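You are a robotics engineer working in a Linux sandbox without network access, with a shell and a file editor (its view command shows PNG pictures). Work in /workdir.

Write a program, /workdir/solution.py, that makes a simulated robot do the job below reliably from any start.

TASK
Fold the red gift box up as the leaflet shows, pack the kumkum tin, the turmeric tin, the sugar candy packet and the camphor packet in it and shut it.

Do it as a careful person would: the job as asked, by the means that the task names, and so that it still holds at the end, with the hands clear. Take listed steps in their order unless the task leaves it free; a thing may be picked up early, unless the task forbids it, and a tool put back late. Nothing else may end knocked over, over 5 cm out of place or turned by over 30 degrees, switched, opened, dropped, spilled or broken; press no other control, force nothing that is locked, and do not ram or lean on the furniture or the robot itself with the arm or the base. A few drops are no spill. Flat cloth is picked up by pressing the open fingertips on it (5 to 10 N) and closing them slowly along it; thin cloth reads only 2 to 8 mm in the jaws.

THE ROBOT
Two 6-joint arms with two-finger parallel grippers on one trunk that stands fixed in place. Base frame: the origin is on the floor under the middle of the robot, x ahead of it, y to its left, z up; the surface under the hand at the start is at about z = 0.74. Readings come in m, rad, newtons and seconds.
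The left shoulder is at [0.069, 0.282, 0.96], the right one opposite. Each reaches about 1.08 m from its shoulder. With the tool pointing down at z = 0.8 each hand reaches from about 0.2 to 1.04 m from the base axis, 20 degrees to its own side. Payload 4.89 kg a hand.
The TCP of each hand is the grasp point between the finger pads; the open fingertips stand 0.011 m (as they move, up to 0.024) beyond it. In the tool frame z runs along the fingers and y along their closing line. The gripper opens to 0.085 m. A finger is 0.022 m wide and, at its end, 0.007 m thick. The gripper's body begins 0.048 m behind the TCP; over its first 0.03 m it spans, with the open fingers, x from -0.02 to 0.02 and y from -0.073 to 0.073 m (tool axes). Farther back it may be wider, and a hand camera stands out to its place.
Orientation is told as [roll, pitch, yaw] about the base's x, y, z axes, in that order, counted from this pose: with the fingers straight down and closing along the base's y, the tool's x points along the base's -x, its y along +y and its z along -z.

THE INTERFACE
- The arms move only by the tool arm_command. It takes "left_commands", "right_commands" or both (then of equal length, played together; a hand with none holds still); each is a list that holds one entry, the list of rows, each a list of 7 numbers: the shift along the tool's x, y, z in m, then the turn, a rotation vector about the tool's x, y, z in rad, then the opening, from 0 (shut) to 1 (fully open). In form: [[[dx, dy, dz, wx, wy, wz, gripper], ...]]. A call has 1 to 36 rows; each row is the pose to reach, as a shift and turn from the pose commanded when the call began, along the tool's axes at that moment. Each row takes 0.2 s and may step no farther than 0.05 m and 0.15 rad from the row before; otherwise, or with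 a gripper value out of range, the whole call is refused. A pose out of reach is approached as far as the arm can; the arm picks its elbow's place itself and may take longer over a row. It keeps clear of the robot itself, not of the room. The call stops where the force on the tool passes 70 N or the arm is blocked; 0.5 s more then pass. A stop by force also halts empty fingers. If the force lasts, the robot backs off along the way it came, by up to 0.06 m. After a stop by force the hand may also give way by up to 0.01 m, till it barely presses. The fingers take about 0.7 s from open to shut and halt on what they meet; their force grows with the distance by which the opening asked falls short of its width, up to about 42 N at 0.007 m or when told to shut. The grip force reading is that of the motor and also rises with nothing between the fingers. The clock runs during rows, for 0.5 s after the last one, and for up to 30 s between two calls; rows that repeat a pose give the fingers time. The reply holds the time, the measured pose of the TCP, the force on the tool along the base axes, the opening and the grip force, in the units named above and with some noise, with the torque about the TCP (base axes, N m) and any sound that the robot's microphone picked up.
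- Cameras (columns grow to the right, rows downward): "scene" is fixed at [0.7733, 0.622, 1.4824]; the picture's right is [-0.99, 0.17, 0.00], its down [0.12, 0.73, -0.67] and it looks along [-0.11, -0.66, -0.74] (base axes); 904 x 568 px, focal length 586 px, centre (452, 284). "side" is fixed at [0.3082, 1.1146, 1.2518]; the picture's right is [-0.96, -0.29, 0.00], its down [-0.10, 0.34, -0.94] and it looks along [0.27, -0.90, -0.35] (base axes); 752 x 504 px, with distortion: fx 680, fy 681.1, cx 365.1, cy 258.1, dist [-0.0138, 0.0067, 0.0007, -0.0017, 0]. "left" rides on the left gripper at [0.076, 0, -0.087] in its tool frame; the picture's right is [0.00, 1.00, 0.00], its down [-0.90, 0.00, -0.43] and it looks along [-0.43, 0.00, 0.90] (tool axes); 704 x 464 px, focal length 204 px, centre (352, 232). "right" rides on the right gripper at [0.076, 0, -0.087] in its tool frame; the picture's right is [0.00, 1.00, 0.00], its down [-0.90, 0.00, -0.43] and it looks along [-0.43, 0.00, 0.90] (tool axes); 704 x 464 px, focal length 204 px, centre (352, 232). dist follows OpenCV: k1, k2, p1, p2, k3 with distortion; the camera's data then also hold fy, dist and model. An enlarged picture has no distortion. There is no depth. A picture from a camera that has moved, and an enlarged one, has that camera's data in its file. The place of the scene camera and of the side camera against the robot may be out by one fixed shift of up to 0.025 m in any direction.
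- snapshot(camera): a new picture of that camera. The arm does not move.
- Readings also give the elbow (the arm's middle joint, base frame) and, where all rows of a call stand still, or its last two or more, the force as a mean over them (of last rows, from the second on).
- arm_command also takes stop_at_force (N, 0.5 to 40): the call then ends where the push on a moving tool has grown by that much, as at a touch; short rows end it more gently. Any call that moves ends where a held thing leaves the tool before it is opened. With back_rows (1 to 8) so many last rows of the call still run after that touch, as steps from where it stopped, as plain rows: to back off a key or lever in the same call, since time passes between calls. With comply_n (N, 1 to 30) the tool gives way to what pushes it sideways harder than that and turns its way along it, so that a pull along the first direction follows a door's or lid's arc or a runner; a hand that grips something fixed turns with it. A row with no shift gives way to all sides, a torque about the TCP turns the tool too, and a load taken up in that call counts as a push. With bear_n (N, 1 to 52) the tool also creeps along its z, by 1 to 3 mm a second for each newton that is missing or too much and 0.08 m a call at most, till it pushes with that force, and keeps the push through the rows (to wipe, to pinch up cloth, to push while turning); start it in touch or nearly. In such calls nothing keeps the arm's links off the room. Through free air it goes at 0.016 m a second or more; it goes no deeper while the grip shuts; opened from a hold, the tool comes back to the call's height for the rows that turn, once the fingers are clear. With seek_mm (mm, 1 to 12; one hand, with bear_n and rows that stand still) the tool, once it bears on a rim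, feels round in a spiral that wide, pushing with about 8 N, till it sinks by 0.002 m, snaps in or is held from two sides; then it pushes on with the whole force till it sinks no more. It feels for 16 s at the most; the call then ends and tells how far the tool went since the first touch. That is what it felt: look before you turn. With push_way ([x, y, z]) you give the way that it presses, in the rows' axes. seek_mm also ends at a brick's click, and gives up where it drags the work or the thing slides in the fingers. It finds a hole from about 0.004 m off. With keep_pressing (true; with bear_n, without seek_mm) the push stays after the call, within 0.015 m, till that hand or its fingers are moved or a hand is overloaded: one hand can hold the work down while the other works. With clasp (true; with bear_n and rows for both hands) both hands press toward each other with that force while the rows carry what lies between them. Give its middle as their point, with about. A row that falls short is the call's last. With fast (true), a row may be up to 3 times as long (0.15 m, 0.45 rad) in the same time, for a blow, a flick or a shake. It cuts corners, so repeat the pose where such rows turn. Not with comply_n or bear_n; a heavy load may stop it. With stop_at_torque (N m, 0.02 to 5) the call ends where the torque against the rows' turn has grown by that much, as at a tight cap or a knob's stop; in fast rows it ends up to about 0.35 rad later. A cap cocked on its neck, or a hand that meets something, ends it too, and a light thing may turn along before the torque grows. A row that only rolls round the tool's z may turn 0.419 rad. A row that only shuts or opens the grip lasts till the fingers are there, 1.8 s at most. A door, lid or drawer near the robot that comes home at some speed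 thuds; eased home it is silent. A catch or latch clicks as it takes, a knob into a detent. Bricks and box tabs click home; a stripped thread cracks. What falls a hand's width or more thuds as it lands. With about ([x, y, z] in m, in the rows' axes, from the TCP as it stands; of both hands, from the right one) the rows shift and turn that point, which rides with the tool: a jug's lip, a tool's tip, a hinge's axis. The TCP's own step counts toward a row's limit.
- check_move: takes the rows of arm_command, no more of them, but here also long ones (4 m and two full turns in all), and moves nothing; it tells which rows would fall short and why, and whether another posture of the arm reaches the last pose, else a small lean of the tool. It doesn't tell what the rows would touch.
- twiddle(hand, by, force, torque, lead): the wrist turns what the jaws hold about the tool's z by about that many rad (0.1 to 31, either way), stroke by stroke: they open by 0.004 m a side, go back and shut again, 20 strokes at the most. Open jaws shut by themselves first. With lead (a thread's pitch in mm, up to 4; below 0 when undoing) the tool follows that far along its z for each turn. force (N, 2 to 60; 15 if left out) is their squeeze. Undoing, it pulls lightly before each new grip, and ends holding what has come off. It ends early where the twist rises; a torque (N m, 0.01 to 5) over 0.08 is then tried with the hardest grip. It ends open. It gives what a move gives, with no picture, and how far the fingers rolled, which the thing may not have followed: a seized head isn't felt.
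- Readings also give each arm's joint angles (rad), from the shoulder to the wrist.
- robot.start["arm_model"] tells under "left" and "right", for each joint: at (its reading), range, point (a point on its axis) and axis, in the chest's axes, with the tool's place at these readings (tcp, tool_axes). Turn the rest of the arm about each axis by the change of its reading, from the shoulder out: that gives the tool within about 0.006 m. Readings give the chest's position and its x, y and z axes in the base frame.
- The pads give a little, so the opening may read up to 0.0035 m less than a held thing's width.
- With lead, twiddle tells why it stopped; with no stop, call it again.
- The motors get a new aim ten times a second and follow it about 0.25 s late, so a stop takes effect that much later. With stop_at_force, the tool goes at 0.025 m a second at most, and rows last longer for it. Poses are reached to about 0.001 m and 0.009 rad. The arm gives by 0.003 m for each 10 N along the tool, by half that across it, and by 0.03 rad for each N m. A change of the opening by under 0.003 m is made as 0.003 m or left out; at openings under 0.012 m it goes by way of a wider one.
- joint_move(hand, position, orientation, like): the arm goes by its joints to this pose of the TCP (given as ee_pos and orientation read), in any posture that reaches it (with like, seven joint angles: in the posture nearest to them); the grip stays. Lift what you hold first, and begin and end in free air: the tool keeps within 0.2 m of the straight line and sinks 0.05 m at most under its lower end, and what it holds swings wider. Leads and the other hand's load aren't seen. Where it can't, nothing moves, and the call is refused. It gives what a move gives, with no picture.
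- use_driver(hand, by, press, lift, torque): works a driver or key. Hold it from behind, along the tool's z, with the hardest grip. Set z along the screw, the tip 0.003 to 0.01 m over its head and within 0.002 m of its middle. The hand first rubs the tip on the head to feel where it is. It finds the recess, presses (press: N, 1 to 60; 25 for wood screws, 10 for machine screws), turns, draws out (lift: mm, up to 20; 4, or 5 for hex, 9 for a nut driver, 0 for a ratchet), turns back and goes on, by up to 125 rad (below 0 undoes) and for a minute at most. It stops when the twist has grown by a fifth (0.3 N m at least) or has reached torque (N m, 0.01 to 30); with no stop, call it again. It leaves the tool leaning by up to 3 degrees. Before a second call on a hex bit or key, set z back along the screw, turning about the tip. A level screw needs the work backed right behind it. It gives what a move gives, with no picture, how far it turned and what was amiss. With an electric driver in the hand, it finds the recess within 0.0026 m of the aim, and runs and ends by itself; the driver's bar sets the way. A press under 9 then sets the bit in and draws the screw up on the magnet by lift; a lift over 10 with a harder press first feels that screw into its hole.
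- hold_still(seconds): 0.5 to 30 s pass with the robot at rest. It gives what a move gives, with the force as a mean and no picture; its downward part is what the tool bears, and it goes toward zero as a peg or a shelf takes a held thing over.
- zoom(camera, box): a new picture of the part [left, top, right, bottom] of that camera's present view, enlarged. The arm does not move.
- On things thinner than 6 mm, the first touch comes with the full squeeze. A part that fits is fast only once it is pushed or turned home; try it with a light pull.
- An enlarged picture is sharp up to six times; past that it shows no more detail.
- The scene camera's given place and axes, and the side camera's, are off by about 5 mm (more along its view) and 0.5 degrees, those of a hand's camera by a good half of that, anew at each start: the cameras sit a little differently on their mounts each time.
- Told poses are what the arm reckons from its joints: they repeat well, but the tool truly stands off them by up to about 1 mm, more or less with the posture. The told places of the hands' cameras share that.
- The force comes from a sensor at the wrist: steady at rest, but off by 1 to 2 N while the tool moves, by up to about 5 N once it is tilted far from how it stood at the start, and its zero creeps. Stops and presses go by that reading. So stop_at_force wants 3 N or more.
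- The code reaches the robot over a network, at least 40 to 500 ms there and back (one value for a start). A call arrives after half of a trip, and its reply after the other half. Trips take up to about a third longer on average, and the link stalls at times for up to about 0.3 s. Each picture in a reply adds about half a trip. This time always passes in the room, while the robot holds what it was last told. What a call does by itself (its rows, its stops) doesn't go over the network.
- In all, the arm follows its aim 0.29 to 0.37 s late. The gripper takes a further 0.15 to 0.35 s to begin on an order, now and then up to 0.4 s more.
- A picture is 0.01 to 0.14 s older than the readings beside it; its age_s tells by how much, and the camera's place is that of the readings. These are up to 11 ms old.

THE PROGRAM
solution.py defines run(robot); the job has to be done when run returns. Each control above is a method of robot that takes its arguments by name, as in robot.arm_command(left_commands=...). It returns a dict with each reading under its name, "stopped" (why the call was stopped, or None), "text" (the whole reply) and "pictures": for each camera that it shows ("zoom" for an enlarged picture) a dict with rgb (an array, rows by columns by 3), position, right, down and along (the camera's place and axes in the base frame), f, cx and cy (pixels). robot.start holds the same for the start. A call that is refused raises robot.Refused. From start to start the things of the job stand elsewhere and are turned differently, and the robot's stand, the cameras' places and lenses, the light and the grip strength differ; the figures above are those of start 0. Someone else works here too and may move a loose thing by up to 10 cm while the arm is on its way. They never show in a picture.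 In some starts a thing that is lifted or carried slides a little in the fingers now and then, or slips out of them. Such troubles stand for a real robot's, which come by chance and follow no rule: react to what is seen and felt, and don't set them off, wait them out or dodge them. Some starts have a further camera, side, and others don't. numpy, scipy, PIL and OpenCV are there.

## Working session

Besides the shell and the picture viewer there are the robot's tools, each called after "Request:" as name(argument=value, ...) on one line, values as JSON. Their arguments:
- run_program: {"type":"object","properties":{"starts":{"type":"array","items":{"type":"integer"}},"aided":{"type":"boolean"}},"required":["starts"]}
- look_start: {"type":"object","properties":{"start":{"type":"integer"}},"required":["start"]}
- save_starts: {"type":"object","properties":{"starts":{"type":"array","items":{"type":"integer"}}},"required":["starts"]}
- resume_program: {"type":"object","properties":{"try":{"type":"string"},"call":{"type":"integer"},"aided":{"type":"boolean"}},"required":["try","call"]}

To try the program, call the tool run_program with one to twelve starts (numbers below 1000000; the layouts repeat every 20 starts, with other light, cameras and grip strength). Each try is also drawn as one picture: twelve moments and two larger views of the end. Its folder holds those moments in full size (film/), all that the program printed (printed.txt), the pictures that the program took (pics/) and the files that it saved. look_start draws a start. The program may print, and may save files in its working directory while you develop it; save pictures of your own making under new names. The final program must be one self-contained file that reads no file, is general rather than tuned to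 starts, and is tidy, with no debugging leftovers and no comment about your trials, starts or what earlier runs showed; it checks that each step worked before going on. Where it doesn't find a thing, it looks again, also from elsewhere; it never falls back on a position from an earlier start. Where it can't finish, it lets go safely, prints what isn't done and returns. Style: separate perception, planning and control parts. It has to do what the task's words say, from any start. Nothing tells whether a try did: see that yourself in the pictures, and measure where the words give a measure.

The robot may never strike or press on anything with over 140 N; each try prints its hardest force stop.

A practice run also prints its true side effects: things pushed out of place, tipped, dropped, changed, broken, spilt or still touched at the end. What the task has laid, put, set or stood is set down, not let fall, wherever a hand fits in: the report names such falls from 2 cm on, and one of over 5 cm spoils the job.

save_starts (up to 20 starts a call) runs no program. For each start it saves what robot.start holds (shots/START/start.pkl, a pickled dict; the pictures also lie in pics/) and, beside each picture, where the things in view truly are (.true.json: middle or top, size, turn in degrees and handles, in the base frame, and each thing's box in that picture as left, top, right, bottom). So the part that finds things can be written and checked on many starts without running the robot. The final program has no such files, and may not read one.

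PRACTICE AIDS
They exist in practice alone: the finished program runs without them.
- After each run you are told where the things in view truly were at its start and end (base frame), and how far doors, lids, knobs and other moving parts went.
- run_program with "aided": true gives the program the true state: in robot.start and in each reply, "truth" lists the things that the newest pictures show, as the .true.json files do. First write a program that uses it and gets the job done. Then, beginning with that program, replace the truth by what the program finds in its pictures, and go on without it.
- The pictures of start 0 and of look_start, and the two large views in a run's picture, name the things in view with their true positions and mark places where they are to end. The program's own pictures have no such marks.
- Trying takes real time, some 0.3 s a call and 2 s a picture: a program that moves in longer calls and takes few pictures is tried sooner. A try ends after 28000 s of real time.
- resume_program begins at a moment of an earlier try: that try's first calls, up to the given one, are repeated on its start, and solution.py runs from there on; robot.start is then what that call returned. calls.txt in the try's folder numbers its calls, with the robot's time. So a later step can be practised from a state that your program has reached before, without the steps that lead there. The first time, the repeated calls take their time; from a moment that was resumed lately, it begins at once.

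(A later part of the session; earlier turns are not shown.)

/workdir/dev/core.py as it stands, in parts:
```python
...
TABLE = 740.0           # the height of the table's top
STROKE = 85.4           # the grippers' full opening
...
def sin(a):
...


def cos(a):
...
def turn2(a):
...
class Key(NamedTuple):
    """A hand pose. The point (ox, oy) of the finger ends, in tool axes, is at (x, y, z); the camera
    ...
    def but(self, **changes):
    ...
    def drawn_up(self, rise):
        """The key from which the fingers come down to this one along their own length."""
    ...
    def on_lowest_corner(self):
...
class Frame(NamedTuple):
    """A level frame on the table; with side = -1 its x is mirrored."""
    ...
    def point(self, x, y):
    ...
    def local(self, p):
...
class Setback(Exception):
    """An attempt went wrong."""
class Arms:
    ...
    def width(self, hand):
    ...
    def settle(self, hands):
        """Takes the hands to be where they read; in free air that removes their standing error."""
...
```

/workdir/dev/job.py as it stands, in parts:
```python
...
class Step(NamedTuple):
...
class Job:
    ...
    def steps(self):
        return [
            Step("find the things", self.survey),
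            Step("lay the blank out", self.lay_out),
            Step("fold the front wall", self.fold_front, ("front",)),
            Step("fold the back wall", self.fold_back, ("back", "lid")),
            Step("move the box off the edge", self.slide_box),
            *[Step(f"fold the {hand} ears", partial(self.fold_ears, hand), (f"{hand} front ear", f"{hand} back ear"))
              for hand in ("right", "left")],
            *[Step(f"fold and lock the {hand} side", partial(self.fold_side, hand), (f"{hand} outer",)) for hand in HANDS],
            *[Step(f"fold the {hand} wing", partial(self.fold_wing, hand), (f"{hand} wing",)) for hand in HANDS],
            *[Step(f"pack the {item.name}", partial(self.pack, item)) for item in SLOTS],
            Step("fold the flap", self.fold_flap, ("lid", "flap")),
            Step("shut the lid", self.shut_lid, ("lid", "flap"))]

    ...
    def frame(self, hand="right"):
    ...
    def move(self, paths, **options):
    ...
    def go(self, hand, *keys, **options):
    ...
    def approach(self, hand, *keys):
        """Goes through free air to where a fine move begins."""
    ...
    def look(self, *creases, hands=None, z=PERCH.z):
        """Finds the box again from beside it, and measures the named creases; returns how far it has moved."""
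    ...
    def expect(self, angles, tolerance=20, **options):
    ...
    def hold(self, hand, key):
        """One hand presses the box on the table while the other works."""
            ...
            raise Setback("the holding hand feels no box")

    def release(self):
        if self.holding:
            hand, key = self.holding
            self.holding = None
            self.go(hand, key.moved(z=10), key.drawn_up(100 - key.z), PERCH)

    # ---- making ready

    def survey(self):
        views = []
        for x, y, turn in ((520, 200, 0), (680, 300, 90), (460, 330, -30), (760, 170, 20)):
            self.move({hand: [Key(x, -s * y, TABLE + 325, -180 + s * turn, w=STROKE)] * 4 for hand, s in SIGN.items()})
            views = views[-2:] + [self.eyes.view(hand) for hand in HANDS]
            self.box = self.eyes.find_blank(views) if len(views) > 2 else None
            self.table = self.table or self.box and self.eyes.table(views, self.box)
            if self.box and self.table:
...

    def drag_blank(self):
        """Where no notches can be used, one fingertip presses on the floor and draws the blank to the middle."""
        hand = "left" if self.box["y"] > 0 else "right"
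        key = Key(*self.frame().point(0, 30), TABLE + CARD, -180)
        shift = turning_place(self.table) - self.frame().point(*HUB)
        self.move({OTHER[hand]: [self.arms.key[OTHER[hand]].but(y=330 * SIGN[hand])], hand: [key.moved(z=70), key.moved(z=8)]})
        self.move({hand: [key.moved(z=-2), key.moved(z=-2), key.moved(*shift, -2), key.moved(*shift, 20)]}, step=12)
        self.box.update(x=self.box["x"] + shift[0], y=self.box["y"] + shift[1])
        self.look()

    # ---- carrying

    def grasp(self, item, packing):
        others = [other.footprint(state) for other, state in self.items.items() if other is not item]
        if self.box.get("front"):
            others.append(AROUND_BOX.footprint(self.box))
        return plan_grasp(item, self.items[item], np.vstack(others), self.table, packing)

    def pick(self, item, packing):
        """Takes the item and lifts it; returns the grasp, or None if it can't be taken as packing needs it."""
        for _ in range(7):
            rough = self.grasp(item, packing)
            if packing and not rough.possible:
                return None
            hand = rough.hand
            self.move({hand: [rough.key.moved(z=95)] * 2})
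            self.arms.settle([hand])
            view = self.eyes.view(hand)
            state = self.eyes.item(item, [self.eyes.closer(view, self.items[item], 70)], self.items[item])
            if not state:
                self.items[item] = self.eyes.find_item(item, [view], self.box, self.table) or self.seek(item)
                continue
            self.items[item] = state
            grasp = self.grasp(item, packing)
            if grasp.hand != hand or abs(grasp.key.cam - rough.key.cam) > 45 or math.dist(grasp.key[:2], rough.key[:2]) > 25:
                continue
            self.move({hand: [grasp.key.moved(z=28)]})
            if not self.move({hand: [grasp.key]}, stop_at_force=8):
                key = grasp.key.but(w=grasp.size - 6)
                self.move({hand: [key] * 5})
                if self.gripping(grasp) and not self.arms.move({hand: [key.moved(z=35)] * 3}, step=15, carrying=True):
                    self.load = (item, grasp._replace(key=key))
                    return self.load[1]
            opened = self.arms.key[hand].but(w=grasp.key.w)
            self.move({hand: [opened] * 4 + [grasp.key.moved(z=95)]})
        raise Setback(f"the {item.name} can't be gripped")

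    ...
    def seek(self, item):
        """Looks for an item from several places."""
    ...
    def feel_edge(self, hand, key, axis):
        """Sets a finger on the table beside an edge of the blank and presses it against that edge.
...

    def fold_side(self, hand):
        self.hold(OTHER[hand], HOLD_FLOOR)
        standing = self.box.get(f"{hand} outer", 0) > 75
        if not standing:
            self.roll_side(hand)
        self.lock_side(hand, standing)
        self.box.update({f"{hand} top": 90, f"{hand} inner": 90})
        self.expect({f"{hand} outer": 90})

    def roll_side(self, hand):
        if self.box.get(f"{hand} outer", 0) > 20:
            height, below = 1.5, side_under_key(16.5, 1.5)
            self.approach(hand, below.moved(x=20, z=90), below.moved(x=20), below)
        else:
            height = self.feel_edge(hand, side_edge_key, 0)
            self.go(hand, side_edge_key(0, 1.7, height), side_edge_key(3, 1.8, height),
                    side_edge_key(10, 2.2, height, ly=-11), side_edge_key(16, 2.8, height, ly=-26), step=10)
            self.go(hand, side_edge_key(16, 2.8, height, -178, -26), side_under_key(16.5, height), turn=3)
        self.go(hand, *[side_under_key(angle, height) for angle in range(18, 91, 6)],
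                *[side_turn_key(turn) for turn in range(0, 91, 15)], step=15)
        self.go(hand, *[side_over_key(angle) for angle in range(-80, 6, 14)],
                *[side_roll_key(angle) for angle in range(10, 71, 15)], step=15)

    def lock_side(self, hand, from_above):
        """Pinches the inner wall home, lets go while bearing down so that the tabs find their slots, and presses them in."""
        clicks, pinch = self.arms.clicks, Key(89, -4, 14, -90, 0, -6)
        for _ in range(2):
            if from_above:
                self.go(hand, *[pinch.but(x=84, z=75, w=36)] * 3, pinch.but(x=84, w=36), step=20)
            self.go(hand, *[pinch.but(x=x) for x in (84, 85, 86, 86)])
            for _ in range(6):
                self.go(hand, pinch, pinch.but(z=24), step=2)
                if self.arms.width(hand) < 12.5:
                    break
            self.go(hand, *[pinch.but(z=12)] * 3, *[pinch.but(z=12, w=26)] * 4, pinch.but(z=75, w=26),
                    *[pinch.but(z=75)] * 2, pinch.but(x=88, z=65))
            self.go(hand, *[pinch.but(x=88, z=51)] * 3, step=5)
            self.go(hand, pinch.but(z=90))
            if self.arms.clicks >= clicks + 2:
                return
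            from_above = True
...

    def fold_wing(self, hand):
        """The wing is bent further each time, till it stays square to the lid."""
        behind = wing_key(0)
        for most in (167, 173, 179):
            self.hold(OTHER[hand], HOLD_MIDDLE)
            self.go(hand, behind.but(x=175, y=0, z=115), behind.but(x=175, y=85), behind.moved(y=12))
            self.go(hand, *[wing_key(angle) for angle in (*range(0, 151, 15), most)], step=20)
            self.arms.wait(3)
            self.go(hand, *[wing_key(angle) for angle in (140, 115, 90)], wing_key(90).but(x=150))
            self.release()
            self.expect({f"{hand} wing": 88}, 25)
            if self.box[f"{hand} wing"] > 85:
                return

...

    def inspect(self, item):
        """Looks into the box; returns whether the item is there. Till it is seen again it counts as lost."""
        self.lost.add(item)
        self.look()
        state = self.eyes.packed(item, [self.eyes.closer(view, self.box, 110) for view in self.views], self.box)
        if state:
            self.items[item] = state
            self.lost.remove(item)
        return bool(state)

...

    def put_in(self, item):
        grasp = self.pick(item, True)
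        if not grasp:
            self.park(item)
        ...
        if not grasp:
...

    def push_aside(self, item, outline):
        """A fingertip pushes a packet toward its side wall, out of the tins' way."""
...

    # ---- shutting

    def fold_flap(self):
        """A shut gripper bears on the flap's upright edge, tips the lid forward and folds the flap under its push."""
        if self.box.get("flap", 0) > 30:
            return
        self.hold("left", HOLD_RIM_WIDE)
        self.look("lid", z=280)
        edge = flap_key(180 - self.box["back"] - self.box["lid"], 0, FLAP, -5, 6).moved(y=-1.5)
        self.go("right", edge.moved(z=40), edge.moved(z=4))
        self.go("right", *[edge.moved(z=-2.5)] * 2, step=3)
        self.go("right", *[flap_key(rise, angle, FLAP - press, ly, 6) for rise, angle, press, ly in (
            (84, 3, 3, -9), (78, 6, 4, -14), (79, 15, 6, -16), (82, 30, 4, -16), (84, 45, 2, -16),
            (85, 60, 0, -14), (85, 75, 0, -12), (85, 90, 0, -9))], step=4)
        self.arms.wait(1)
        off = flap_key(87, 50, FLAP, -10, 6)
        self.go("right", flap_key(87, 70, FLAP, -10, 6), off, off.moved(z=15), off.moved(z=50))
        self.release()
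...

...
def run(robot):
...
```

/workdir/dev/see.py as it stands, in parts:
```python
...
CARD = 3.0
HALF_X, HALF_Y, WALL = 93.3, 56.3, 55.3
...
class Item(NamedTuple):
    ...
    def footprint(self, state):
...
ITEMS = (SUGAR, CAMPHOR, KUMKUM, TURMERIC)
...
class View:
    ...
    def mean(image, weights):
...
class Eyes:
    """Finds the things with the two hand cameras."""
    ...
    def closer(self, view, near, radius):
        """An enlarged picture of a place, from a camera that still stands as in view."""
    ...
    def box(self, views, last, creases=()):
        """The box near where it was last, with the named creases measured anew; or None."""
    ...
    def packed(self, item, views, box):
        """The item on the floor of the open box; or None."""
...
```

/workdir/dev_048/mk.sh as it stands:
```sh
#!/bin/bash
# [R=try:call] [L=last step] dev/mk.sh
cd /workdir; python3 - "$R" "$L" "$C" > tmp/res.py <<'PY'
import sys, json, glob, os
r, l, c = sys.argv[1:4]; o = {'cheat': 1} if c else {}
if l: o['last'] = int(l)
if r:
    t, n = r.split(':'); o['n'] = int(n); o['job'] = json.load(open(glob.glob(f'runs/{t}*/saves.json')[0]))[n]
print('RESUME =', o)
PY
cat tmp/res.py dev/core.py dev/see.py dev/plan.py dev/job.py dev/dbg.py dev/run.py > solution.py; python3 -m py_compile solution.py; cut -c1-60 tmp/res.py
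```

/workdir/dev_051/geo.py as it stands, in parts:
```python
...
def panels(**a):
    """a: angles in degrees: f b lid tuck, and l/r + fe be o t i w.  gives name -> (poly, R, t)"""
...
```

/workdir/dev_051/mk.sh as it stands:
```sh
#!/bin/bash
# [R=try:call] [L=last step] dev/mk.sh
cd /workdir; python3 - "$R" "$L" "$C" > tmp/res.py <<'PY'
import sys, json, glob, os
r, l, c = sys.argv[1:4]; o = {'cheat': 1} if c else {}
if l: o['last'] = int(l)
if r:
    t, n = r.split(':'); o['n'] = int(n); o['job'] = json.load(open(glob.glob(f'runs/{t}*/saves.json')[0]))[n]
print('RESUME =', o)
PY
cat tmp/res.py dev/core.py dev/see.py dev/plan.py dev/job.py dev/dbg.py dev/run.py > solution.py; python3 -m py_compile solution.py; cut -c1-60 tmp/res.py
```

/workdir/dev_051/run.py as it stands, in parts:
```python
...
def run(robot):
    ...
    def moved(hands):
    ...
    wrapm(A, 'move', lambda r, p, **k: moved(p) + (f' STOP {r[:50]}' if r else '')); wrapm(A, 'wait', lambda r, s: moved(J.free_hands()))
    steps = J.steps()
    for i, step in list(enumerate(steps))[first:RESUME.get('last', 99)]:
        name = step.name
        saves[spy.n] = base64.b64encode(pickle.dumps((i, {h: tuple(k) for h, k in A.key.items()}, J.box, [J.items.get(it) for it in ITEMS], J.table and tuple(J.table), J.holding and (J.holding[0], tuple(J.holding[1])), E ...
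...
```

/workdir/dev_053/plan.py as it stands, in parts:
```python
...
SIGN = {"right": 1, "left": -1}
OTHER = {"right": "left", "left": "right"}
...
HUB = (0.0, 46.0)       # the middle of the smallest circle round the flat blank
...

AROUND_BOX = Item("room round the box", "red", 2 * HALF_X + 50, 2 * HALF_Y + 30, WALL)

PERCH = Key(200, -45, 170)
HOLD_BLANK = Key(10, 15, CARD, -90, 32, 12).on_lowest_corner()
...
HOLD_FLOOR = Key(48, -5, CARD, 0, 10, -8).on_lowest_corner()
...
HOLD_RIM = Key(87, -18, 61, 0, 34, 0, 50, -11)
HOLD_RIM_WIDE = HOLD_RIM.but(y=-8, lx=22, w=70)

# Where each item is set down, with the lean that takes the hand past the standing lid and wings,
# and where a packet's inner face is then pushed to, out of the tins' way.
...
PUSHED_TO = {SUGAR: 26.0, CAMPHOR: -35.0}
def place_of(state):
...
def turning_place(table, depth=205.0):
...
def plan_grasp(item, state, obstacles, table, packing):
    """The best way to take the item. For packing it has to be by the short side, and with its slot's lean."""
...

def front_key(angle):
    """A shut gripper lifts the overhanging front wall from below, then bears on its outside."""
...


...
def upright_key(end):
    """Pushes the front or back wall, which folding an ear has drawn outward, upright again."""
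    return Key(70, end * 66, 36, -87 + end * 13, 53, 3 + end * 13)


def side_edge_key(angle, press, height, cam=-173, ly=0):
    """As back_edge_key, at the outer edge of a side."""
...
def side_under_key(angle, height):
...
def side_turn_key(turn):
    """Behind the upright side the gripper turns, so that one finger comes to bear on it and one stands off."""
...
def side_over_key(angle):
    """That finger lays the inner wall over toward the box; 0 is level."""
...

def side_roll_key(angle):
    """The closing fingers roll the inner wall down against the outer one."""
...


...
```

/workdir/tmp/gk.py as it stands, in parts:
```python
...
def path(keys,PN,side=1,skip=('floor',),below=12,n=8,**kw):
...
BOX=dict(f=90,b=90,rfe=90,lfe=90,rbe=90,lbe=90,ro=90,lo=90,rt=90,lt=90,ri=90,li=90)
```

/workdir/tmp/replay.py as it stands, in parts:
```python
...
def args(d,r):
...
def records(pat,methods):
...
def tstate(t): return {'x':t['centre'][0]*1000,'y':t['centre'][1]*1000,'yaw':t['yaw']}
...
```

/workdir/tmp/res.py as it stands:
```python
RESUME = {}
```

```bash
cd /workdir; cat > tmp/t9.py <<'E'
from replay import *
from multiprocessing import Pool
cv2.setNumThreads(1)
def one(d,r):
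    a=args(d,r); E=Eyes(None); E.mounts=r['mounts']; box=a[2]; F=Frame(box['x'],box['y'],box['yaw']); T=Frame(*tstate(r['truth']['red gift box']).values()); s=d[5:]+' '
    for it in ITEMS:
        o=E.packed(it,a[1],box); t=tstate(r['truth'][it.name]); to=T.local(it.footprint(t))
        if not o: s+=f'{it.name[:3]} None | '; continue
        eo=F.local(it.footprint(o)); s+=f"{it.name[:3]} x{np.abs(eo[:,0]).max():.0f}({np.abs(to[:,0]).max():.0f}) y{eo[:,1].min():.0f}({to[:,1].min():.0f}) | "
    return s
last={}
for d,r in records('../runs/05[357]*',['packed']):
    if r['a'][0][1]=='kumkum tin': last[d]=r
with Pool(2) as p:
    for s in p.starmap(one,last.items()): print(s)
E
cd tmp; python3 t9.py
```

```text
ns/053_start27 sug x76(75) y-42(-43) | cam x75(76) y-32(-32) | kum x25(26) y-43(-43) | tur x26(25) y5(5) | 
ns/053_start40 sug x76(76) y-41(-41) | cam x76(77) y-31(-32) | kum x26(26) y-42(-43) | tur x27(27) y5(5) | 
ns/053_start42 sug x74(74) y-43(-45) | cam x75(76) y-32(-31) | kum x26(28) y-44(-45) | tur x27(27) y4(3) | 
ns/053_start43 sug x75(76) y-41(-43) | cam x74(73) y-32(-32) | kum x26(26) y-44(-45) | tur x27(27) y2(2) | 
ns/053_start50 sug x74(74) y-43(-43) | cam x77(77) y-35(-35) | kum x26(27) y-43(-43) | tur x27(28) y4(3) | 
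ns/053_start51 sug x75(75) y-41(-42) | cam x77(77) y-31(-32) | kum x27(27) y-45(-46) | tur x27(27) y4(4) | 
ns/053_start52 sug x75(76) y-40(-42) | cam x76(76) y-31(-30) | kum x26(26) y-45(-44) | tur x28(26) y4(4) | 
ns/053_start53 sug x81(81) y-41(-41) | cam x75(75) y-38(-38) | kum x27(27) y-44(-45) | tur x25(25) y4(4) | 
ns/053_start54 sug x75(76) y-41(-43) | cam x75(75) y-30(-30) | kum x26(26) y-46(-45) | tur x27(26) y3(3) | 
ns/053_start55 sug x77(77) y-43(-43) | cam x76(76) y-33(-32) | kum x26(26) y-44(-44) | tur x26(25) y2(2) | 
ns/053_start56 sug x76(76) y-41(-42) | cam x76(76) y-31(-32) | kum x26(26) y-44(-45) | tur x26(27) y5(4) | 
ns/053_start57 sug x74(74) y-43(-43) | cam x76(75) y-32(-32) | kum x28(27) y-44(-44) | tur x27(27) y4(4) | 
ns/055_start40 sug x76(77) y-41(-42) | cam x76(76) y-31(-32) | kum x27(26) y-42(-43) | tur x26(26) y6(4) | 
ns/057_start61 sug x78(78) y-47(-43) | cam x76(76) y-33(-34) | kum x28(27) y-43(-43) | tur x29(28) y5(5) | 
ns/057_start62 sug x74(75) y-40(-42) | cam x76(76) y-34(-35) | kum x26(27) y-43(-44) | tur x27(27) y2(2) | 
```

```bash
cd /workdir; python3 - <<'E'
p='dev/job.py'; s=open(p).read()
def between(a,b): return s[s.index(a):s.index(b)]
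def rep(a,b):
    global s
    assert s.count(a)==1,(s.count(a),a); s=s.replace(a,b)
rep(between("    def fold_side(self, hand):","    def fold_wing(self, hand):"),'''    def fold_side(self, hand):
        self.hold(OTHER[hand], HOLD_FLOOR)
        outer = self.box.get(f"{hand} outer", 0)
        if outer > 75:
            self.go(hand, *[PINCH.but(x=84, z=75, w=36)] * 3, PINCH.but(x=84, w=36), step=20)
        else:
            self.arms.clicks = 0
            (self.raise_curled_side if f"{hand} inner" in self.box else self.raise_side)(hand, outer)
            self.box.update({f"{hand} top": 40, f"{hand} inner": 75})
            self.go(hand, *[side_roll_key(angle) for angle in range(10, 71, 15)], step=15)
        self.lock_side(hand)
        self.box.update({f"{hand} top": 90, f"{hand} inner": 90})
        self.expect({f"{hand} outer": 90})

    def raise_side(self, hand, outer):
        if outer > 20:
            height, below = 1.5, side_under_key(16.5, 1.5)
            self.approach(hand, below.moved(x=20, z=90), below.moved(x=20), below)
        else:
            height = self.feel_edge(hand, side_edge_key, 0)
            self.go(hand, side_edge_key(0, 1.7, height), side_edge_key(3, 1.8, height),
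                    side_edge_key(10, 2.2, height, ly=-11), side_edge_key(16, 2.8, height, ly=-26), step=10)
            self.go(hand, side_edge_key(16, 2.8, height, -178, -26), side_under_key(16.5, height), turn=3)
        self.go(hand, *[side_under_key(angle, height) for angle in range(18, 91, 6)],
                *[side_turn_key(turn) for turn in range(0, 91, 15)], step=15)
        self.go(hand, *[side_over_key(angle) for angle in range(-80, 6, 14)], step=15)

    def raise_curled_side(self, hand, outer):
        keys = [side_curled_key(angle) for angle in np.linspace(max(10, outer - 8), 90, 14)]
        self.approach(hand, keys[0].moved(x=10).drawn_up(80), keys[0].moved(x=10))
        self.go(hand, *keys, *[side_over_key(-10)] * 4, step=15)

    def lock_side(self, hand):
        """Pinches the inner wall home, lets go while bearing down so that the tabs find their slots, and presses them in."""
        self.go(hand, *[PINCH.but(x=x) for x in (84, 85, 86, 86)])
        for _ in range(6):
            self.go(hand, PINCH, PINCH.but(z=24), step=2)
            if self.arms.width(hand) < 12.5:
                break
        self.go(hand, *[PINCH.but(z=12)] * 3, *[PINCH.but(z=12, w=26)] * 4, PINCH.but(z=75, w=26),
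                *[PINCH.but(z=75)] * 2, PINCH.but(x=88, z=65))
        self.go(hand, *[PINCH.but(x=88, z=51)] * 3, step=5)
        self.go(hand, PINCH.but(z=90))
        if self.arms.clicks < 2:
            raise Setback("the tabs didn't click")

''')
rep(between("    def inspect(self, item):","    def put_in(self, item):"),'''    def look_inside(self, *items):
        """Measures those of the items that are seen in the box; returns their outlines in its frame."""
        self.look()
        views = [self.eyes.closer(view, self.box, 110) for view in self.views]
        seen = {item: state for item in items if (state := self.eyes.packed(item, views, self.box))}
        self.items.update(seen)
        self.lost -= set(seen)
        return {item: self.frame().local(item.footprint(state)) for item, state in seen.items()}

    def pack(self, item):
        self.release()
        if item in self.lost and not self.look_inside(item):
            self.items[item] = self.seek(item)
            self.lost.remove(item)
        for _ in range(4):
            outline = self.frame().local(item.footprint(self.items[item]))
            if not self.items[item].get("z"):
                self.put_in(item)
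            elif item in PUSHED_TO and (outline[:, 0] / PUSHED_TO[item]).min() < 0.88:
                self.push_aside(item, outline)
            else:
                return
            self.lost.add(item)
            if not self.look_inside(item):
                raise Setback(f"the {item.name} isn't seen in the box")

''')
rep('''    # ---- shutting

''','''    # ---- shutting

    def make_room(self):
        """Wings and flap need a gap along the walls. What lies there is drawn inward."""
        for _ in range(5):
            crowding = [(item, outline) for item, outline in self.look_inside(*ITEMS).items() if inward_shift(outline).any()]
            if not crowding:
                return
            item, outline = crowding[0]
            x, y = outline.mean(0)
            hand = "right" if x > 0 else "left"
            self.hold(OTHER[hand], HOLD_RIM)
            key = Key(abs(x), y, CARD + item.height, -90, -9, -13 if y < 10 else -26)
            self.drag(hand, self.frame(hand).key(key), self.frame().point(*[x, y] + inward_shift(outline)))
            self.release()

''')
rep('''            Step("fold the flap", self.fold_flap''','''            Step("make room for wings and flap", self.make_room),
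            Step("fold the flap", self.fold_flap''')
rep(between("    def drag_blank(self):","    def pick(self, item, packing):"),'''    def drag_blank(self):
        """Where no notches can be used, the blank is drawn to the middle by its floor."""
        hand = "left" if self.box["y"] > 0 else "right"
        key = Key(*self.frame().point(0, 30), TABLE + CARD, -180)
        shift = turning_place(self.table) - self.frame().point(*HUB)
        self.move({OTHER[hand]: [self.arms.key[OTHER[hand]].but(y=330 * SIGN[hand])]})
        self.drag(hand, key, key[:2] + shift)
        self.box.update(x=self.box["x"] + shift[0], y=self.box["y"] + shift[1])
        self.look()

    # ---- carrying

    def grasp(self, item, packing):
        others = [other.footprint(state) for other, state in self.items.items() if other is not item]
        return plan_grasp(item, self.items[item], np.vstack(others), self.table, packing)

    def draw_clear(self, item):
        """Draws an item away from the standing box, if it lies too near it for the jaws."""
        x, y = self.frame().local(place_of(self.items[item]))
        if self.box.get("front") and abs(x) < HALF_X + 80 and abs(y) < HALF_Y + 80:
            hand = "right" if x > 0 else "left"
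            goal = self.frame(hand).point(HALF_X + 130, y)
            self.drag(hand, self.frame(hand).key(Key(abs(x), y, item.height, -90, 15, -15)), goal)
            self.items[item].update(x=goal[0], y=goal[1])

''')
rep('''        for _ in range(7):
            rough''','''        for _ in range(7):
            self.draw_clear(item)
            rough''')
rep('''    # ---- making ready
''','''    def drag(self, hand, key, goal):
        """A fingertip presses on a thing at key (base frame) and draws it to the goal."""
        key = key.on_lowest_corner()
        end = key.but(x=goal[0], y=goal[1])
        self.move({hand: [key.drawn_up(80)] * 3 + [key.moved(z=8)] * 2})
        self.arms.settle([hand])
        self.move({hand: [key.moved(z=-3)] * 2 + [end.moved(z=-3)] * 2}, step=10)
        self.move({hand: [end.moved(z=5), end.drawn_up(80)]})

    # ---- making ready
''')
open(p,'w').write(s)
p='dev/plan.py'; s=open(p).read()
rep('''AROUND_BOX = Item("room round the box", "red", 2 * HALF_X + 50, 2 * HALF_Y + 30, WALL)

''','')
rep('''HOLD_RIM_WIDE = HOLD_RIM.but(y=-8, lx=22, w=70)
''','''HOLD_RIM_WIDE = HOLD_RIM.but(y=-8, lx=22, w=70)
PINCH = Key(89, -4, 14, -90, 0, -6)
''')
rep("return Key(70, end * 66, 36,","return Key(70, end * 67.3 + 0.5, 36,")
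rep('''def side_roll_key(angle):''','''def side_curled_key(angle):
    """The open fingers straddle a rolled side that has sprung open, and the outer one sets it upright again."""
    lx, r = np.interp(angle, [55, 90], [35, 25]), 55 if angle < 55 else 40
    x, z = HALF_X + r * cos(angle) + 1.5 * sin(angle), 1.5 + r * sin(angle) - 1.5 * cos(angle)
    depth = min(r - 40, (z - 6.5) / cos(lx))
    return Key(x - depth * sin(lx), -4, z - depth * cos(lx), -90, lx, -6, STROKE, 0, -STROKE / 2)


def side_roll_key(angle):''')
rep('''def front_key(angle):''','''def inward_shift(outline):
    """The shift that takes a packed item's outline out of the way of wings and flap; zero if it isn't in it."""
    (left, front), (right, _) = outline.min(0), outline.max(0)
    return np.array([(-74.5 - left) * (left < -78.5) + (74.5 - right) * (right > 78.5), (-45 - front) * (front < -50)])


def front_key(angle):''')
open(p,'w').write(s)
E
sed -i 's/^\( *\)wrapm(A, .move.*$/&/' dev/run.py; cat > tmp/g3.py <<'E'
from gk import *
SK=('floor','rfe','lfe','rbe','lbe','ro','lo')
PN=geo.panels(**BOX,lid=0,rw=90,lw=90)
for x,y,ly in ((61,-5,-13),(61,9,-13),(65,-25,-13),(65,25,-26),(5,-33,-13),(60,30,-26)):
    key=Key(x,y,27,-90,-9,ly).on_lowest_corner(); e=key.moved(x=-10)
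    print('in',x,y,path([PERCH,key.drawn_up(80),key,e,e.drawn_up(80),PERCH],PN,1,SK,20))
for x,y in ((114,-40),(114,0),(114,40),(114,70),(40,-78),(5,-78)):
    key=Key(x,y,22,-90,15,-15).on_lowest_corner(); e=key.but(x=223)
    print('out',x,y,path([PERCH,key.drawn_up(80),key,e,e.drawn_up(80),PERCH],PN,1,('floor',),20))
for o,t,i in ((39,41,78),(15,36,69),(50,50,60)):
    PN=geo.panels(**{**BOX,'ro':o,'rt':t,'ri':i},lid=0); k=side_curled_key(max(10,o-8)).moved(x=10)
    print(o,path([PERCH,k.drawn_up(80),k],PN,1,('floor',),20))
PN=geo.panels(**BOX,lid=0)
print(path([side_curled_key(a) for a in range(10,91,10)]+[side_over_key(-10)],PN,1,('floor','ro','rt','ri'),20))
E
cd tmp; python3 g3.py; cd ..; R=057_start70:162 L=9 dev/mk.sh
```

```text
in 61 -5 {'rw': -1.3, 'rt': 4.2, 'ri': 3.4, 'lid': 13.2, 'tuck': 18.4}
in 61 9 {'rw': -1.5, 'tuck': 5.0, 'lid': -0.8, 'rt': 4.2, 'ri': 3.4}
in 65 -25 {'rt': 0.9, 'ri': 0.3, 'f': 15.7, 'rw': 10.6}
in 65 25 {'rw': -1.5, 'rt': -1.4, 'ri': -0.7, 'b': 10.0, 'lid': 10.0, 'tuck': 16.6}
in 5 -33 {'f': 11.5}
in 60 30 {'rw': -1.5, 'ri': 3.3, 'b': 5.0, 'lid': 5.0, 'tuck': 12.1, 'rt': 4.0}
out 114 -40 {'ro': 1.3, 'rt': 2.3, 'f': 6.7, 'rfe': 4.9, 'ri': 7.9}
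out 114 0 {'rw': 0.3, 'ro': 1.3, 'rt': 2.3, 'rfe': 8.5, 'rbe': 9.3, 'ri': 7.9}
out 114 40 {'rw': -1.5, 'lid': 3.5, 'tuck': 19.7, 'ro': 1.3, 'rt': 2.3, 'b': 8.3, 'rbe': 5.3, 'ri': 7.9}
out 114 70 {'tuck': 5.5, 'lid': -1.3, 'rw': -1.5, 'ro': 2.4, 'rt': 5.3, 'b': 5.9, 'rbe': 5.5, 'ri': 9.3}
out 40 -78 {'f': -1.4, 'rfe': 0.5, 'ro': -0.9, 'rt': 7.5, 'ri': 3.8}
out 5 -78 {'f': -1.4, 'rt': 7.3, 'ri': 3.9, 'rfe': 0.2, 'ro': -1.4}
39 {'ro': 14.8, 'rt': 14.9, 'ri': 12.8}
15 {'rfe': 8.0, 'ro': 11.1, 'rt': 10.3, 'ri': 11.2, 'rbe': 16.5}
50 {'ro': 15.2, 'rt': 15.7, 'ri': 10.8, 'rw': 16.3}
{'rfe': 2.9, 'rw': 8.2, 'rbe': 4.8, 'lid': 9.4, 'tuck': 13.6}
RESUME = {'last': 9, 'n': 162, 'job': 'gASVrQQAAAAAAAAoSwd9l
```

```bash
cd /workdir; cat > tmp/g3.py <<'E'
from gk import *
SK=('floor','rfe','lfe','rbe','lbe','ro','lo')
PN=geo.panels(**BOX,lid=0,rw=90,lw=90)
def low(o): return {k:v for k,v in o.items() if v<6}
for lx,ly,dx,dy in ((-18,-18,-10,-5),(-22,-20,-10,-6),(-22,-26,-10,-6)):
  print('##',lx,ly)
  for x,y in ((61,-5),(61,12),(65,-25),(65,25),(5,-33),(63,32)):
    key=Key(x+dx,y+dy,27,-90,lx,ly).on_lowest_corner(); e=key.moved(x=-10)
    print(' in',x,y,low(path([PERCH,key.drawn_up(80),key,e,e.drawn_up(80),PERCH],PN,1,SK,20)),end=';')
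  print()
for lx,ly,dx,dy in ((20,-20,4,-8),(28,-15,4,-8),(28,-22,4,-8)):
  print('##',lx,ly)
  for x,y in ((114,-40),(114,0),(114,40),(114,70),(40,-78),(5,-78)):
    key=Key(x+dx,y+dy,22,-90,lx,ly).on_lowest_corner(); e=key.but(x=223)
    print(' out',x,y,low(path([PERCH,key.drawn_up(80),key,e,e.drawn_up(80),PERCH],PN,1,('floor',),20)),end=';')
  print()
E
cd tmp; python3 g3.py
```

```text
## -18 -18
 in 61 -5 {}; in 61 12 {'rw': -1.3}; in 65 -25 {'f': 5.1}; in 65 25 {'rw': -1.5, 'tuck': 5.4, 'lid': -1.5}; in 5 -33 {'f': 3.1}; in 63 32 {'rw': -1.5, 'tuck': -0.8, 'lid': -1.4};
## -22 -20
 in 61 -5 {}; in 61 12 {'rw': 5.8}; in 65 -25 {'f': 1.5}; in 65 25 {'rw': -1.4, 'lid': 2.3}; in 5 -33 {'f': 0.4}; in 63 32 {'rw': -1.5, 'tuck': 4.5, 'lid': -1.4};
## -22 -26
 in 61 -5 {}; in 61 12 {}; in 65 -25 {'f': -0.7}; in 65 25 {'rw': 0.5}; in 5 -33 {'f': -1.5}; in 63 32 {'rw': -1.4};
## 20 -20
 out 114 -40 {}; out 114 0 {}; out 114 40 {'rw': -0.5}; out 114 70 {'lid': 1.9, 'rw': -1.4}; out 40 -78 {}; out 5 -78 {};
## 28 -15
 out 114 -40 {}; out 114 0 {}; out 114 40 {}; out 114 70 {}; out 40 -78 {}; out 5 -78 {};
## 28 -22
 out 114 -40 {}; out 114 0 {}; out 114 40 {}; out 114 70 {}; out 40 -78 {}; out 5 -78 {};
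```

```bash
cd /workdir; python3 - <<'E'
p='dev/job.py'; s=open(p).read()
def rep(a,b):
    global s
    assert s.count(a)==1,(s.count(a),a); s=s.replace(a,b)
rep('''        """A fingertip presses on a thing at key (base frame) and draws it to the goal."""
        key = key.on_lowest_corner()
        end = key.but(x=goal[0], y=goal[1])
''','''        """A fingertip presses on a thing at key and draws it along by shift (base frame)."""
        key, end = key.on_lowest_corner(), key.on_lowest_corner().moved(*shift)
''')
rep("def drag(self, hand, key, goal):","def drag(self, hand, key, shift):")
rep("self.drag(hand, key, key[:2] + shift)","self.drag(hand, key, shift)")
rep('''            self.drag(hand, self.frame(hand).key(Key(abs(x), y, item.height, -90, 15, -15)), goal)
''','''            key = self.frame(hand).key(Key(abs(x) + 4, y - 8, item.height, -90, 28, -15))
            self.drag(hand, key, goal - place_of(self.items[item]))
''')
rep('''            key = Key(abs(x), y, CARD + item.height, -90, -9, -13 if y < 10 else -26)
            self.drag(hand, self.frame(hand).key(key), self.frame().point(*[x, y] + inward_shift(outline)))
''','''            key = Key(abs(x) - 10, y - 5, CARD + item.height, -90, -21, np.interp(y, [-30, 10], [-8, -26]))
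            self.drag(hand, self.frame(hand).key(key), turn2(self.box["yaw"]) @ inward_shift(outline))
''')
open(p,'w').write(s)
E
R=057_start70:162 L=9 dev/mk.sh
```

```text
RESUME = {'last': 9, 'n': 162, 'job': 'gASVrQQAAAAAAAAoSwd9l
```

Request:
resume_program(try="057_start70", call=162, aided=true)

```text
start 70: the program ran to its end; ended at 424 s after 36 calls; force stops 1, the hardest at 70 N; side effects: gift box is still touched; picture: runs/058_start70/film.png
truly, at the start (base frame, m): red gift box middle [0.66, 0.077, 0.741], turned -152.0 degrees; kumkum tin middle [0.749, 0.295, 0.752], turned -158.0 degrees; red gift box inside top [0.662, 0.074, 0.743], turned -152.0 degrees; turmeric tin middle [0.639, 0.334, 0.752], turned 95.0 degrees; sugar candy packet middle [0.713, -0.246, 0.752], turned 35.0 degrees; camphor packet middle [0.584, -0.184, 0.751], turned -28.0 degrees; red gift box front wall middle [0.62, 0.151, 0.741], turned to 0.0 degrees (shut 90.0, open 0.0); red gift box left front ear middle [0.722, 0.204, 0.741], turned to -0.0 degrees (shut 90.0, open 0.0); red gift box right front ear middle [0.52, 0.095, 0.741], turned to -0.0 degrees (shut 90.0, open 0.0); red gift box right lid wing middle [0.65, -0.119, 0.741], turned to 0.0 degrees (shut 90.0, open 0.0); red gift box tuck flap middle [0.777, -0.138, 0.741], turned to -0.0 degrees (shut 90.0, open 0.0); red gift box lid middle [0.74, -0.069, 0.741], turned to -0.0 degrees (shut 90.0, open 0.0); red gift box right back ear middle [0.599, -0.05, 0.741], turned to 0.0 degrees (shut 90.0, open 0.0); red gift box left outer wall middle [0.767, 0.135, 0.741], turned to -0.0 degrees (shut 90.0, open 0.0); red gift box right outer wall middle [0.554, 0.019, 0.741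], turned to -0.0 degrees (shut 90.0, open 0.0); red gift box left wall top middle [0.794, 0.149, 0.741], turned to 0.0 degrees (shut 90.0, open 0.0)
truly, at the end (base frame, m): red gift box middle [0.567, 0.038, 0.741], turned -89.0 degrees; kumkum tin middle [0.77, 0.36, 0.752], turned -143.0 degrees; red gift box inside top [0.571, 0.038, 0.743], turned -89.0 degrees; turmeric tin middle [0.635, 0.375, 0.752], turned 98.0 degrees; sugar candy packet middle [0.74, -0.33, 0.752], turned 0.0 degrees; camphor packet middle [0.544, -0.33, 0.751], turned 0.0 degrees; red gift box left inner wall middle [0.566, 0.124, 0.77], turned to 94.6 degrees (shut 90.0, open 0.0); red gift box left outer wall middle [0.566, 0.131, 0.769], turned to 89.5 degrees (shut 90.0, open 0.0); red gift box left wall top middle [0.566, 0.128, 0.797], turned to 84.6 degrees (shut 90.0, open 0.0); red gift box left front ear middle [0.535, 0.128, 0.767], turned to 89.5 degrees (shut 90.0, open 0.0); red gift box left back ear middle [0.598, 0.128, 0.768], turned to 89.5 degrees (shut 90.0, open 0.0); red gift box front wall middle [0.511, 0.037, 0.769], turned to 90.7 degrees (shut 90.0, open 0.0); red gift box back wall middle [0.624, 0.038, 0.769], turned to 89.8 degrees (shut 90.0, open 0.0); red gift box lid middle [0.624, 0.038, 0.851], turned to 0.2 degrees (shut 90.0, open 0.0); red gift box left lid wing middle [0.623, 0.14, 0.853], turned to 0.0 degrees (shut 90.0, open 0.0); red gift box right inner wall middle [0.568, -0.049, 0.769], turned to 87.1 degrees (shut 90.0, open 0.0)
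truly, parts that move: red gift box front wall turns from 90 (shut) to 0 (open) degrees: 0 at the start, 0 to 157.9 on the way, 90.7 at the end; red gift box left front ear turns from 90 (shut) to 0 (open) degrees: -0 at the start, -68.6 to 156.8 on the way, 89.5 at the end; red gift box right front ear turns from 90 (shut) to 0 (open) degrees: -0 at the start, -68.6 to 157.2 on the way, 89.6 at the end; red gift box right lid wing turns from 90 (shut) to 0 (open) degrees: 0 at the start, 0 to 0.2 on the way, 0 at the end; red gift box tuck flap turns from 90 (shut) to 0 (open) degrees: -0 at the start, -0 to 3.6 on the way, 0.7 at the end; red gift box lid turns from 90 (shut) to 0 (open) degrees: -0 at the start, -8.8 to 11.1 on the way, 0.2 at the end; red gift box right back ear turns from 90 (shut) to 0 (open) degrees: 0 at the start, -70.9 to 157.3 on the way, 89.6 at the end; red gift box left outer wall turns from 90 (shut) to 0 (open) degrees: -0 at the start, -0.2 to 90.4 on the way, 89.5 at the end
DONE {'lid': 0.2, 'rw': 0.0, 'li': 94.6, 'lt': 84.6, 'lw': 0.0, 'ri': 87.1, 'tuck': 0.7} [('sug', [371, 167], 12, 0), ('cam', [368, -29], 11, 0), ('kum', [-318, 209], 12, 0), ('tur', [-336, 74], 12, 0)]
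```

```bash
cd /workdir; cut -c1-175 runs/058_start70/log.txt | head -70
```

```text
== 7 fold and lock the left side (call 162)
  [163] move 337s l:[-217.1   16.1    7.9] e0.6 F[-0.6 -1.4  0.4] w43.9/0 red(567,39,741,-89,0) sug(740,-330,752,0,0) cam(544,-330,751,0,0) kum(770,360,752,-143,0) tur(635,375
  [164] move 339s l:[-216.2   16.1    1.1] e3.1 F[-0.8 -1.5  8.2] w44.5/1 
  [165] move 341s l:[-207.9   15.7    1. ] e2.9 F[-7.2 -1.   0.7] w43.9/0 
  [166] move 343s l:[-202.6   16.1   31.2] e1.8 F[-6.  -0.3 -0.9] w43.9/0 li=8 lt=9 lo=7
  [167] move 345s l:[-204.9  -31.8    9.1] e0.3 F[-1.1 -2.  -1.9] w43.9/1 li=6 lt=7 lo=9
  [168] move 353s l:[-99.2  -4.1  93.7] e0.3 F[-1.3 -1.3 -0.1] w52.8/0 b=90 lfe=89 li=3 lt=4 lo=88
  [169] move 355s l:[-46.7  -3.5  56.1] e0.9 F[-2.9 -0.9  3.5] w53.6/1 lbe=90 li=34 lt=68 lo=90
  [170] move 357s l:[-71.4  -3.5  19.8] e1.1 F[-3.  -0.8  3.7] w22.7/2 li=72 lt=89 lo=89
  [171] move 360s l:[-89.5  -3.7  16.7] e4.4 F[-10.3  -4.    9.8] w9.6/31 f=91 li=111 lt=69 lo=90
  [172] move 362s l:[-89.2  -3.9  21.2] e2.8 F[ 0.6 -0.  -9. ] w9.2/31 red(567,39,744,-89,1) ro=2
  [173] move 366s l:[-88.2  -3.8  65.2] e0.3 F[ 0.1 -1.1  0.4] w0.0/29 red(567,39,741,-89,0) li=109 lt=70
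  SOUND 174 heard: click, click
  [174] move 368s l:[-86.5  -3.9  59.5] e8.6 F[ 0.5 -5.5 20.9] w0.0/29 li=95 lt=85
  [175] move 370s l:[-88.8  -3.6  89.8] e0.5 F[-0.4 -1.4 -0.8] w0.0/29 lo=90
  [176] move 372s l:[-199.4  -45.7  170.1] e0.9 F[-0.4 -1.8 -0.1] w0.0/29 
  [177] box 0.00 l err [-1.1 -1.1] -0.2 lo=90(90) f=94(91) b=87(90) lid=4(0) (0.1s)
== 8 fold and lock the right side (call 177)
  [178] move 376s r:[199.9 -44.6 169.2] e0.9 F[-0.  -0.2 -0.7] w0.0/32 red(566,39,741,-89,0) ro=1
  [179] move 380s l:[-66.5 -17.6 100.1] e1.7 F[-0.2 -1.  -0.5] w0.0/29 
  [180] move 382s r:[199.8 -44.6 169. ] e1.1 F[-0.2 -0.2 -0.3] w0.0/31 
  [181] box 0.00 r err [-1.1  1.2] -0.6 f=94(91) b=88(90) lid=3(0) (0.0s)
  [182] move 384s l:[-49.8  -4.7  10.3] e2.0 F[-0.3 -0.8  1. ] w0.0/29 
  [183] move 386s l:[-48.4  -4.4   2.5] e8.0 F[-2.6 -4.8 17.7] w0.0/29 
  [184] move 390s r:[216.5  16.5   8.4] e0.6 F[ 0.2 -0.2 -0.2] w43.9/0 red(567,39,741,-89,0) 
  [185] move 392s r:[216.6  15.8   1.2] e3.2 F[ 1.  -1.3  7.4] w44.5/1 
  [186] move 394s r:[208.9  16.1   1.3] e3.9 F[10.9 -2.1  3.4] w43.9/0 
  [187] move 396s r:[202.5  15.7  31.8] e1.7 F[2.9 0.9 0.6] w44.5/1 ro=8 rt=8 ri=8
  [188] move 398s r:[204.6 -32.3   8.8] e0.4 F[-0.9 -1.2 -0.8] w44.5/1 ro=9 rt=7 ri=6
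  [189] move 405s r:[99.5 -3.6 94.8] e1.0 F[ 0.7 -1.1  1.7] w51.2/0 rt=4 ri=3
  [190] move 407s r:[47.6 -3.4 56.5] e1.4 F[ 0.4 -0.8  3.8] w51.2/1 rfe=90 rbe=90 ro=90 rt=87 ri=11
  [191] move 409s r:[70.7 -3.2 21.9] e3.2 F[-2.1  1.2  5.8] w24.1/3 rt=99 ri=58
  [192] move 411s r:[83.3 -3.2 19.7] e6.4 F[-4.  -2.4 13. ] w23.7/31 ro=90 ri=60
  [193] move 414s r:[91.2 -3.7 22.8] e2.6 F[ 2.7  0.6 -3.2] w9.6/20 red(567,38,741,-89,0) rt=70 ri=110
  [194] move 418s r:[88.2 -4.  65.5] e0.6 F[-0.4 -0.1  0.2] w0.0/31 rt=79 ri=100
  SOUND 195 heard: click, click
  [195] move 420s r:[87.3 -4.2 59.2] e8.2 F[-1.  -4.3 18.5] w0.0/29 rt=93 ri=87
  [196] move 421s r:[89.7 -3.7 89.9] e0.7 F[-0.6 -0.3 -0.5] w0.0/31 rt=92
  [197] move 424s r:[200.3 -45.9 170.2] e0.9 F[ 0.5 -0.9  0. ] w0.0/31 
  [198] box 0.00 r err [-0.1  0. ] -0.7 ro=90(90) f=94(91) b=87(90) lid=3(0) (0.1s)
```

```bash
cd /workdir; cat > dev/mk.sh <<'E'
#!/bin/bash
# [R=try:call] [L=last step] [N=call really resumed at] [X=code run after restoring] dev/mk.sh
cd /workdir; python3 - "$R" "$L" "$C" "$N" "$X" > tmp/res.py <<'PY'
import sys, json, glob, os
r, l, c, at, x = sys.argv[1:6]; o = {'cheat': 1} if c else {}
if l: o['last'] = int(l)
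if x: o['x'] = x
if r:
    t, n = r.split(':'); o['n'] = int(at or n); o['job'] = json.load(open(glob.glob(f'runs/{t}*/saves.json')[0]))[n]
print('RESUME =', o)
PY
cat tmp/res.py dev/core.py dev/see.py dev/plan.py dev/job.py dev/dbg.py dev/run.py > solution.py; python3 -m py_compile solution.py; cut -c1-60 tmp/res.py
E
python3 - <<'E'
p='/workdir/dev/run.py'; s=open(p).read()
s=s.replace("    steps = J.steps()\n","    steps = J.steps()\n    exec(RESUME.get('x', ''), {**globals(), **locals()})\n")
open(p,'w').write(s)
E
R=057_start70:162 N=175 L=8 X="A.key['left']=J.frame('left').key(PINCH.but(z=90)); J.box.update({'left top':40,'left inner':75}); J.retreat(); J.look('left outer')" dev/mk.sh
```

```text
RESUME = {'last': 8, 'x': "A.key['left']=J.frame('left').key
```

Request:
resume_program(try="057_start70", call=175, aided=true)

```text
start 70: the program ran to its end; ended at 557 s after 85 calls; force stops 0; side effects: none; picture: runs/059_start70/film.png
truly, at the start (base frame, m): red gift box middle [0.66, 0.077, 0.741], turned -152.0 degrees; kumkum tin middle [0.749, 0.295, 0.752], turned -158.0 degrees; red gift box inside top [0.662, 0.074, 0.743], turned -152.0 degrees; turmeric tin middle [0.639, 0.334, 0.752], turned 95.0 degrees; sugar candy packet middle [0.713, -0.246, 0.752], turned 35.0 degrees; camphor packet middle [0.584, -0.184, 0.751], turned -28.0 degrees; red gift box front wall middle [0.62, 0.151, 0.741], turned to 0.0 degrees (shut 90.0, open 0.0); red gift box left front ear middle [0.722, 0.204, 0.741], turned to -0.0 degrees (shut 90.0, open 0.0); red gift box right front ear middle [0.52, 0.095, 0.741], turned to -0.0 degrees (shut 90.0, open 0.0); red gift box right lid wing middle [0.65, -0.119, 0.741], turned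 to 0.0 degrees (shut 90.0, open 0.0); red gift box tuck flap middle [0.777, -0.138, 0.741], turned to -0.0 degrees (shut 90.0, open 0.0); red gift box lid middle [0.74, -0.069, 0.741], turned to -0.0 degrees (shut 90.0, open 0.0); red gift box right back ear middle [0.599, -0.05, 0.741], turned to 0.0 degrees (shut 90.0, open 0.0); red gift box left outer wall middle [0.767, 0.135, 0.741], turned to -0.0 degrees (shut 90.0, open 0.0); red gift box right outer wall middle [0.554, 0.019, 0.741], turned to -0.0 degrees (shut 90.0, open 0.0); red gift box left wall top middle [0.794, 0.149, 0.741], turned to 0.0 degrees (shut 90.0, open 0.0)
truly, at the end (base frame, m): red gift box middle [0.569, 0.038, 0.741], turned -88.0 degrees; kumkum tin middle [0.77, 0.36, 0.752], turned -143.0 degrees; red gift box inside top [0.573, 0.038, 0.743], turned -88.0 degrees; turmeric tin middle [0.635, 0.375, 0.752], turned 98.0 degrees; sugar candy packet middle [0.74, -0.33, 0.752], turned 0.0 degrees; camphor packet middle [0.544, -0.33, 0.751], turned 0.0 degrees; red gift box right lid wing middle [0.633, -0.062, 0.853], turned to 0.0 degrees (shut 90.0, open 0.0); red gift box right inner wall middle [0.574, -0.144, 0.743], turned to -0.0 degrees (shut 90.0, open 0.0); red gift box right front ear middle [0.54, -0.055, 0.767], turned to 86.4 degrees (shut 90.0, open 0.0); red gift box right wall top middle [0.573, -0.114, 0.742], turned to -0.0 degrees (shut 90.0, open 0.0); red gift box left lid wing middle [0.626, 0.142, 0.853], turned to 0.0 degrees (shut 90.0, open 0.0); red gift box right outer wall middle [0.572, -0.083, 0.742], turned to 0.8 degrees (shut 90.0, open 0.0); red gift box right back ear middle [0.604, -0.052, 0.769], turned to 88.2 degrees (shut 90.0, open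 0.0); red gift box tuck flap middle [0.632, 0.04, 0.93], turned to 0.7 degrees (shut 90.0, open 0.0); red gift box left inner wall middle [0.565, 0.141, 0.8], turned to 71.9 degrees (shut 90.0, open 0.0); red gift box left wall top middle [0.565, 0.166, 0.787], turned to 36.5 degrees (shut 90.0, open 0.0)
truly, parts that move: red gift box front wall turns from 90 (shut) to 0 (open) degrees: 0 at the start, 0 to 92.3 on the way, 90.7 at the end; red gift box left front ear turns from 90 (shut) to 0 (open) degrees: -0 at the start, -0 to 89.9 on the way, 87.2 at the end; red gift box right front ear turns from 90 (shut) to 0 (open) degrees: -0 at the start, -0 to 86.6 on the way, 86.4 at the end; red gift box right lid wing turns from 90 (shut) to 0 (open) degrees: 0 at the start, 0 to 0 on the way, 0 at the end; red gift box tuck flap turns from 90 (shut) to 0 (open) degrees: -0 at the start, -0 to 0.7 on the way, 0.7 at the end; red gift box lid turns from 90 (shut) to 0 (open) degrees: -0 at the start, -0 to 0.2 on the way, 0.1 at the end; red gift box right back ear turns from 90 (shut) to 0 (open) degrees: 0 at the start, 0 to 88.4 on the way, 88.2 at the end; red gift box left outer wall turns from 90 (shut) to 0 (open) degrees: -0 at the start, -0 to 90.5 on the way, 50.5 at the end
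Trying to fold and lock the left side: the tabs didn't click.
Trying to fold and lock the left side: the tabs didn't click.
Trying to fold and lock the left side: the tabs didn't click.
Trying to fold and lock the left side: the tabs didn't click.
FAILED 7 fold and lock the left side
```

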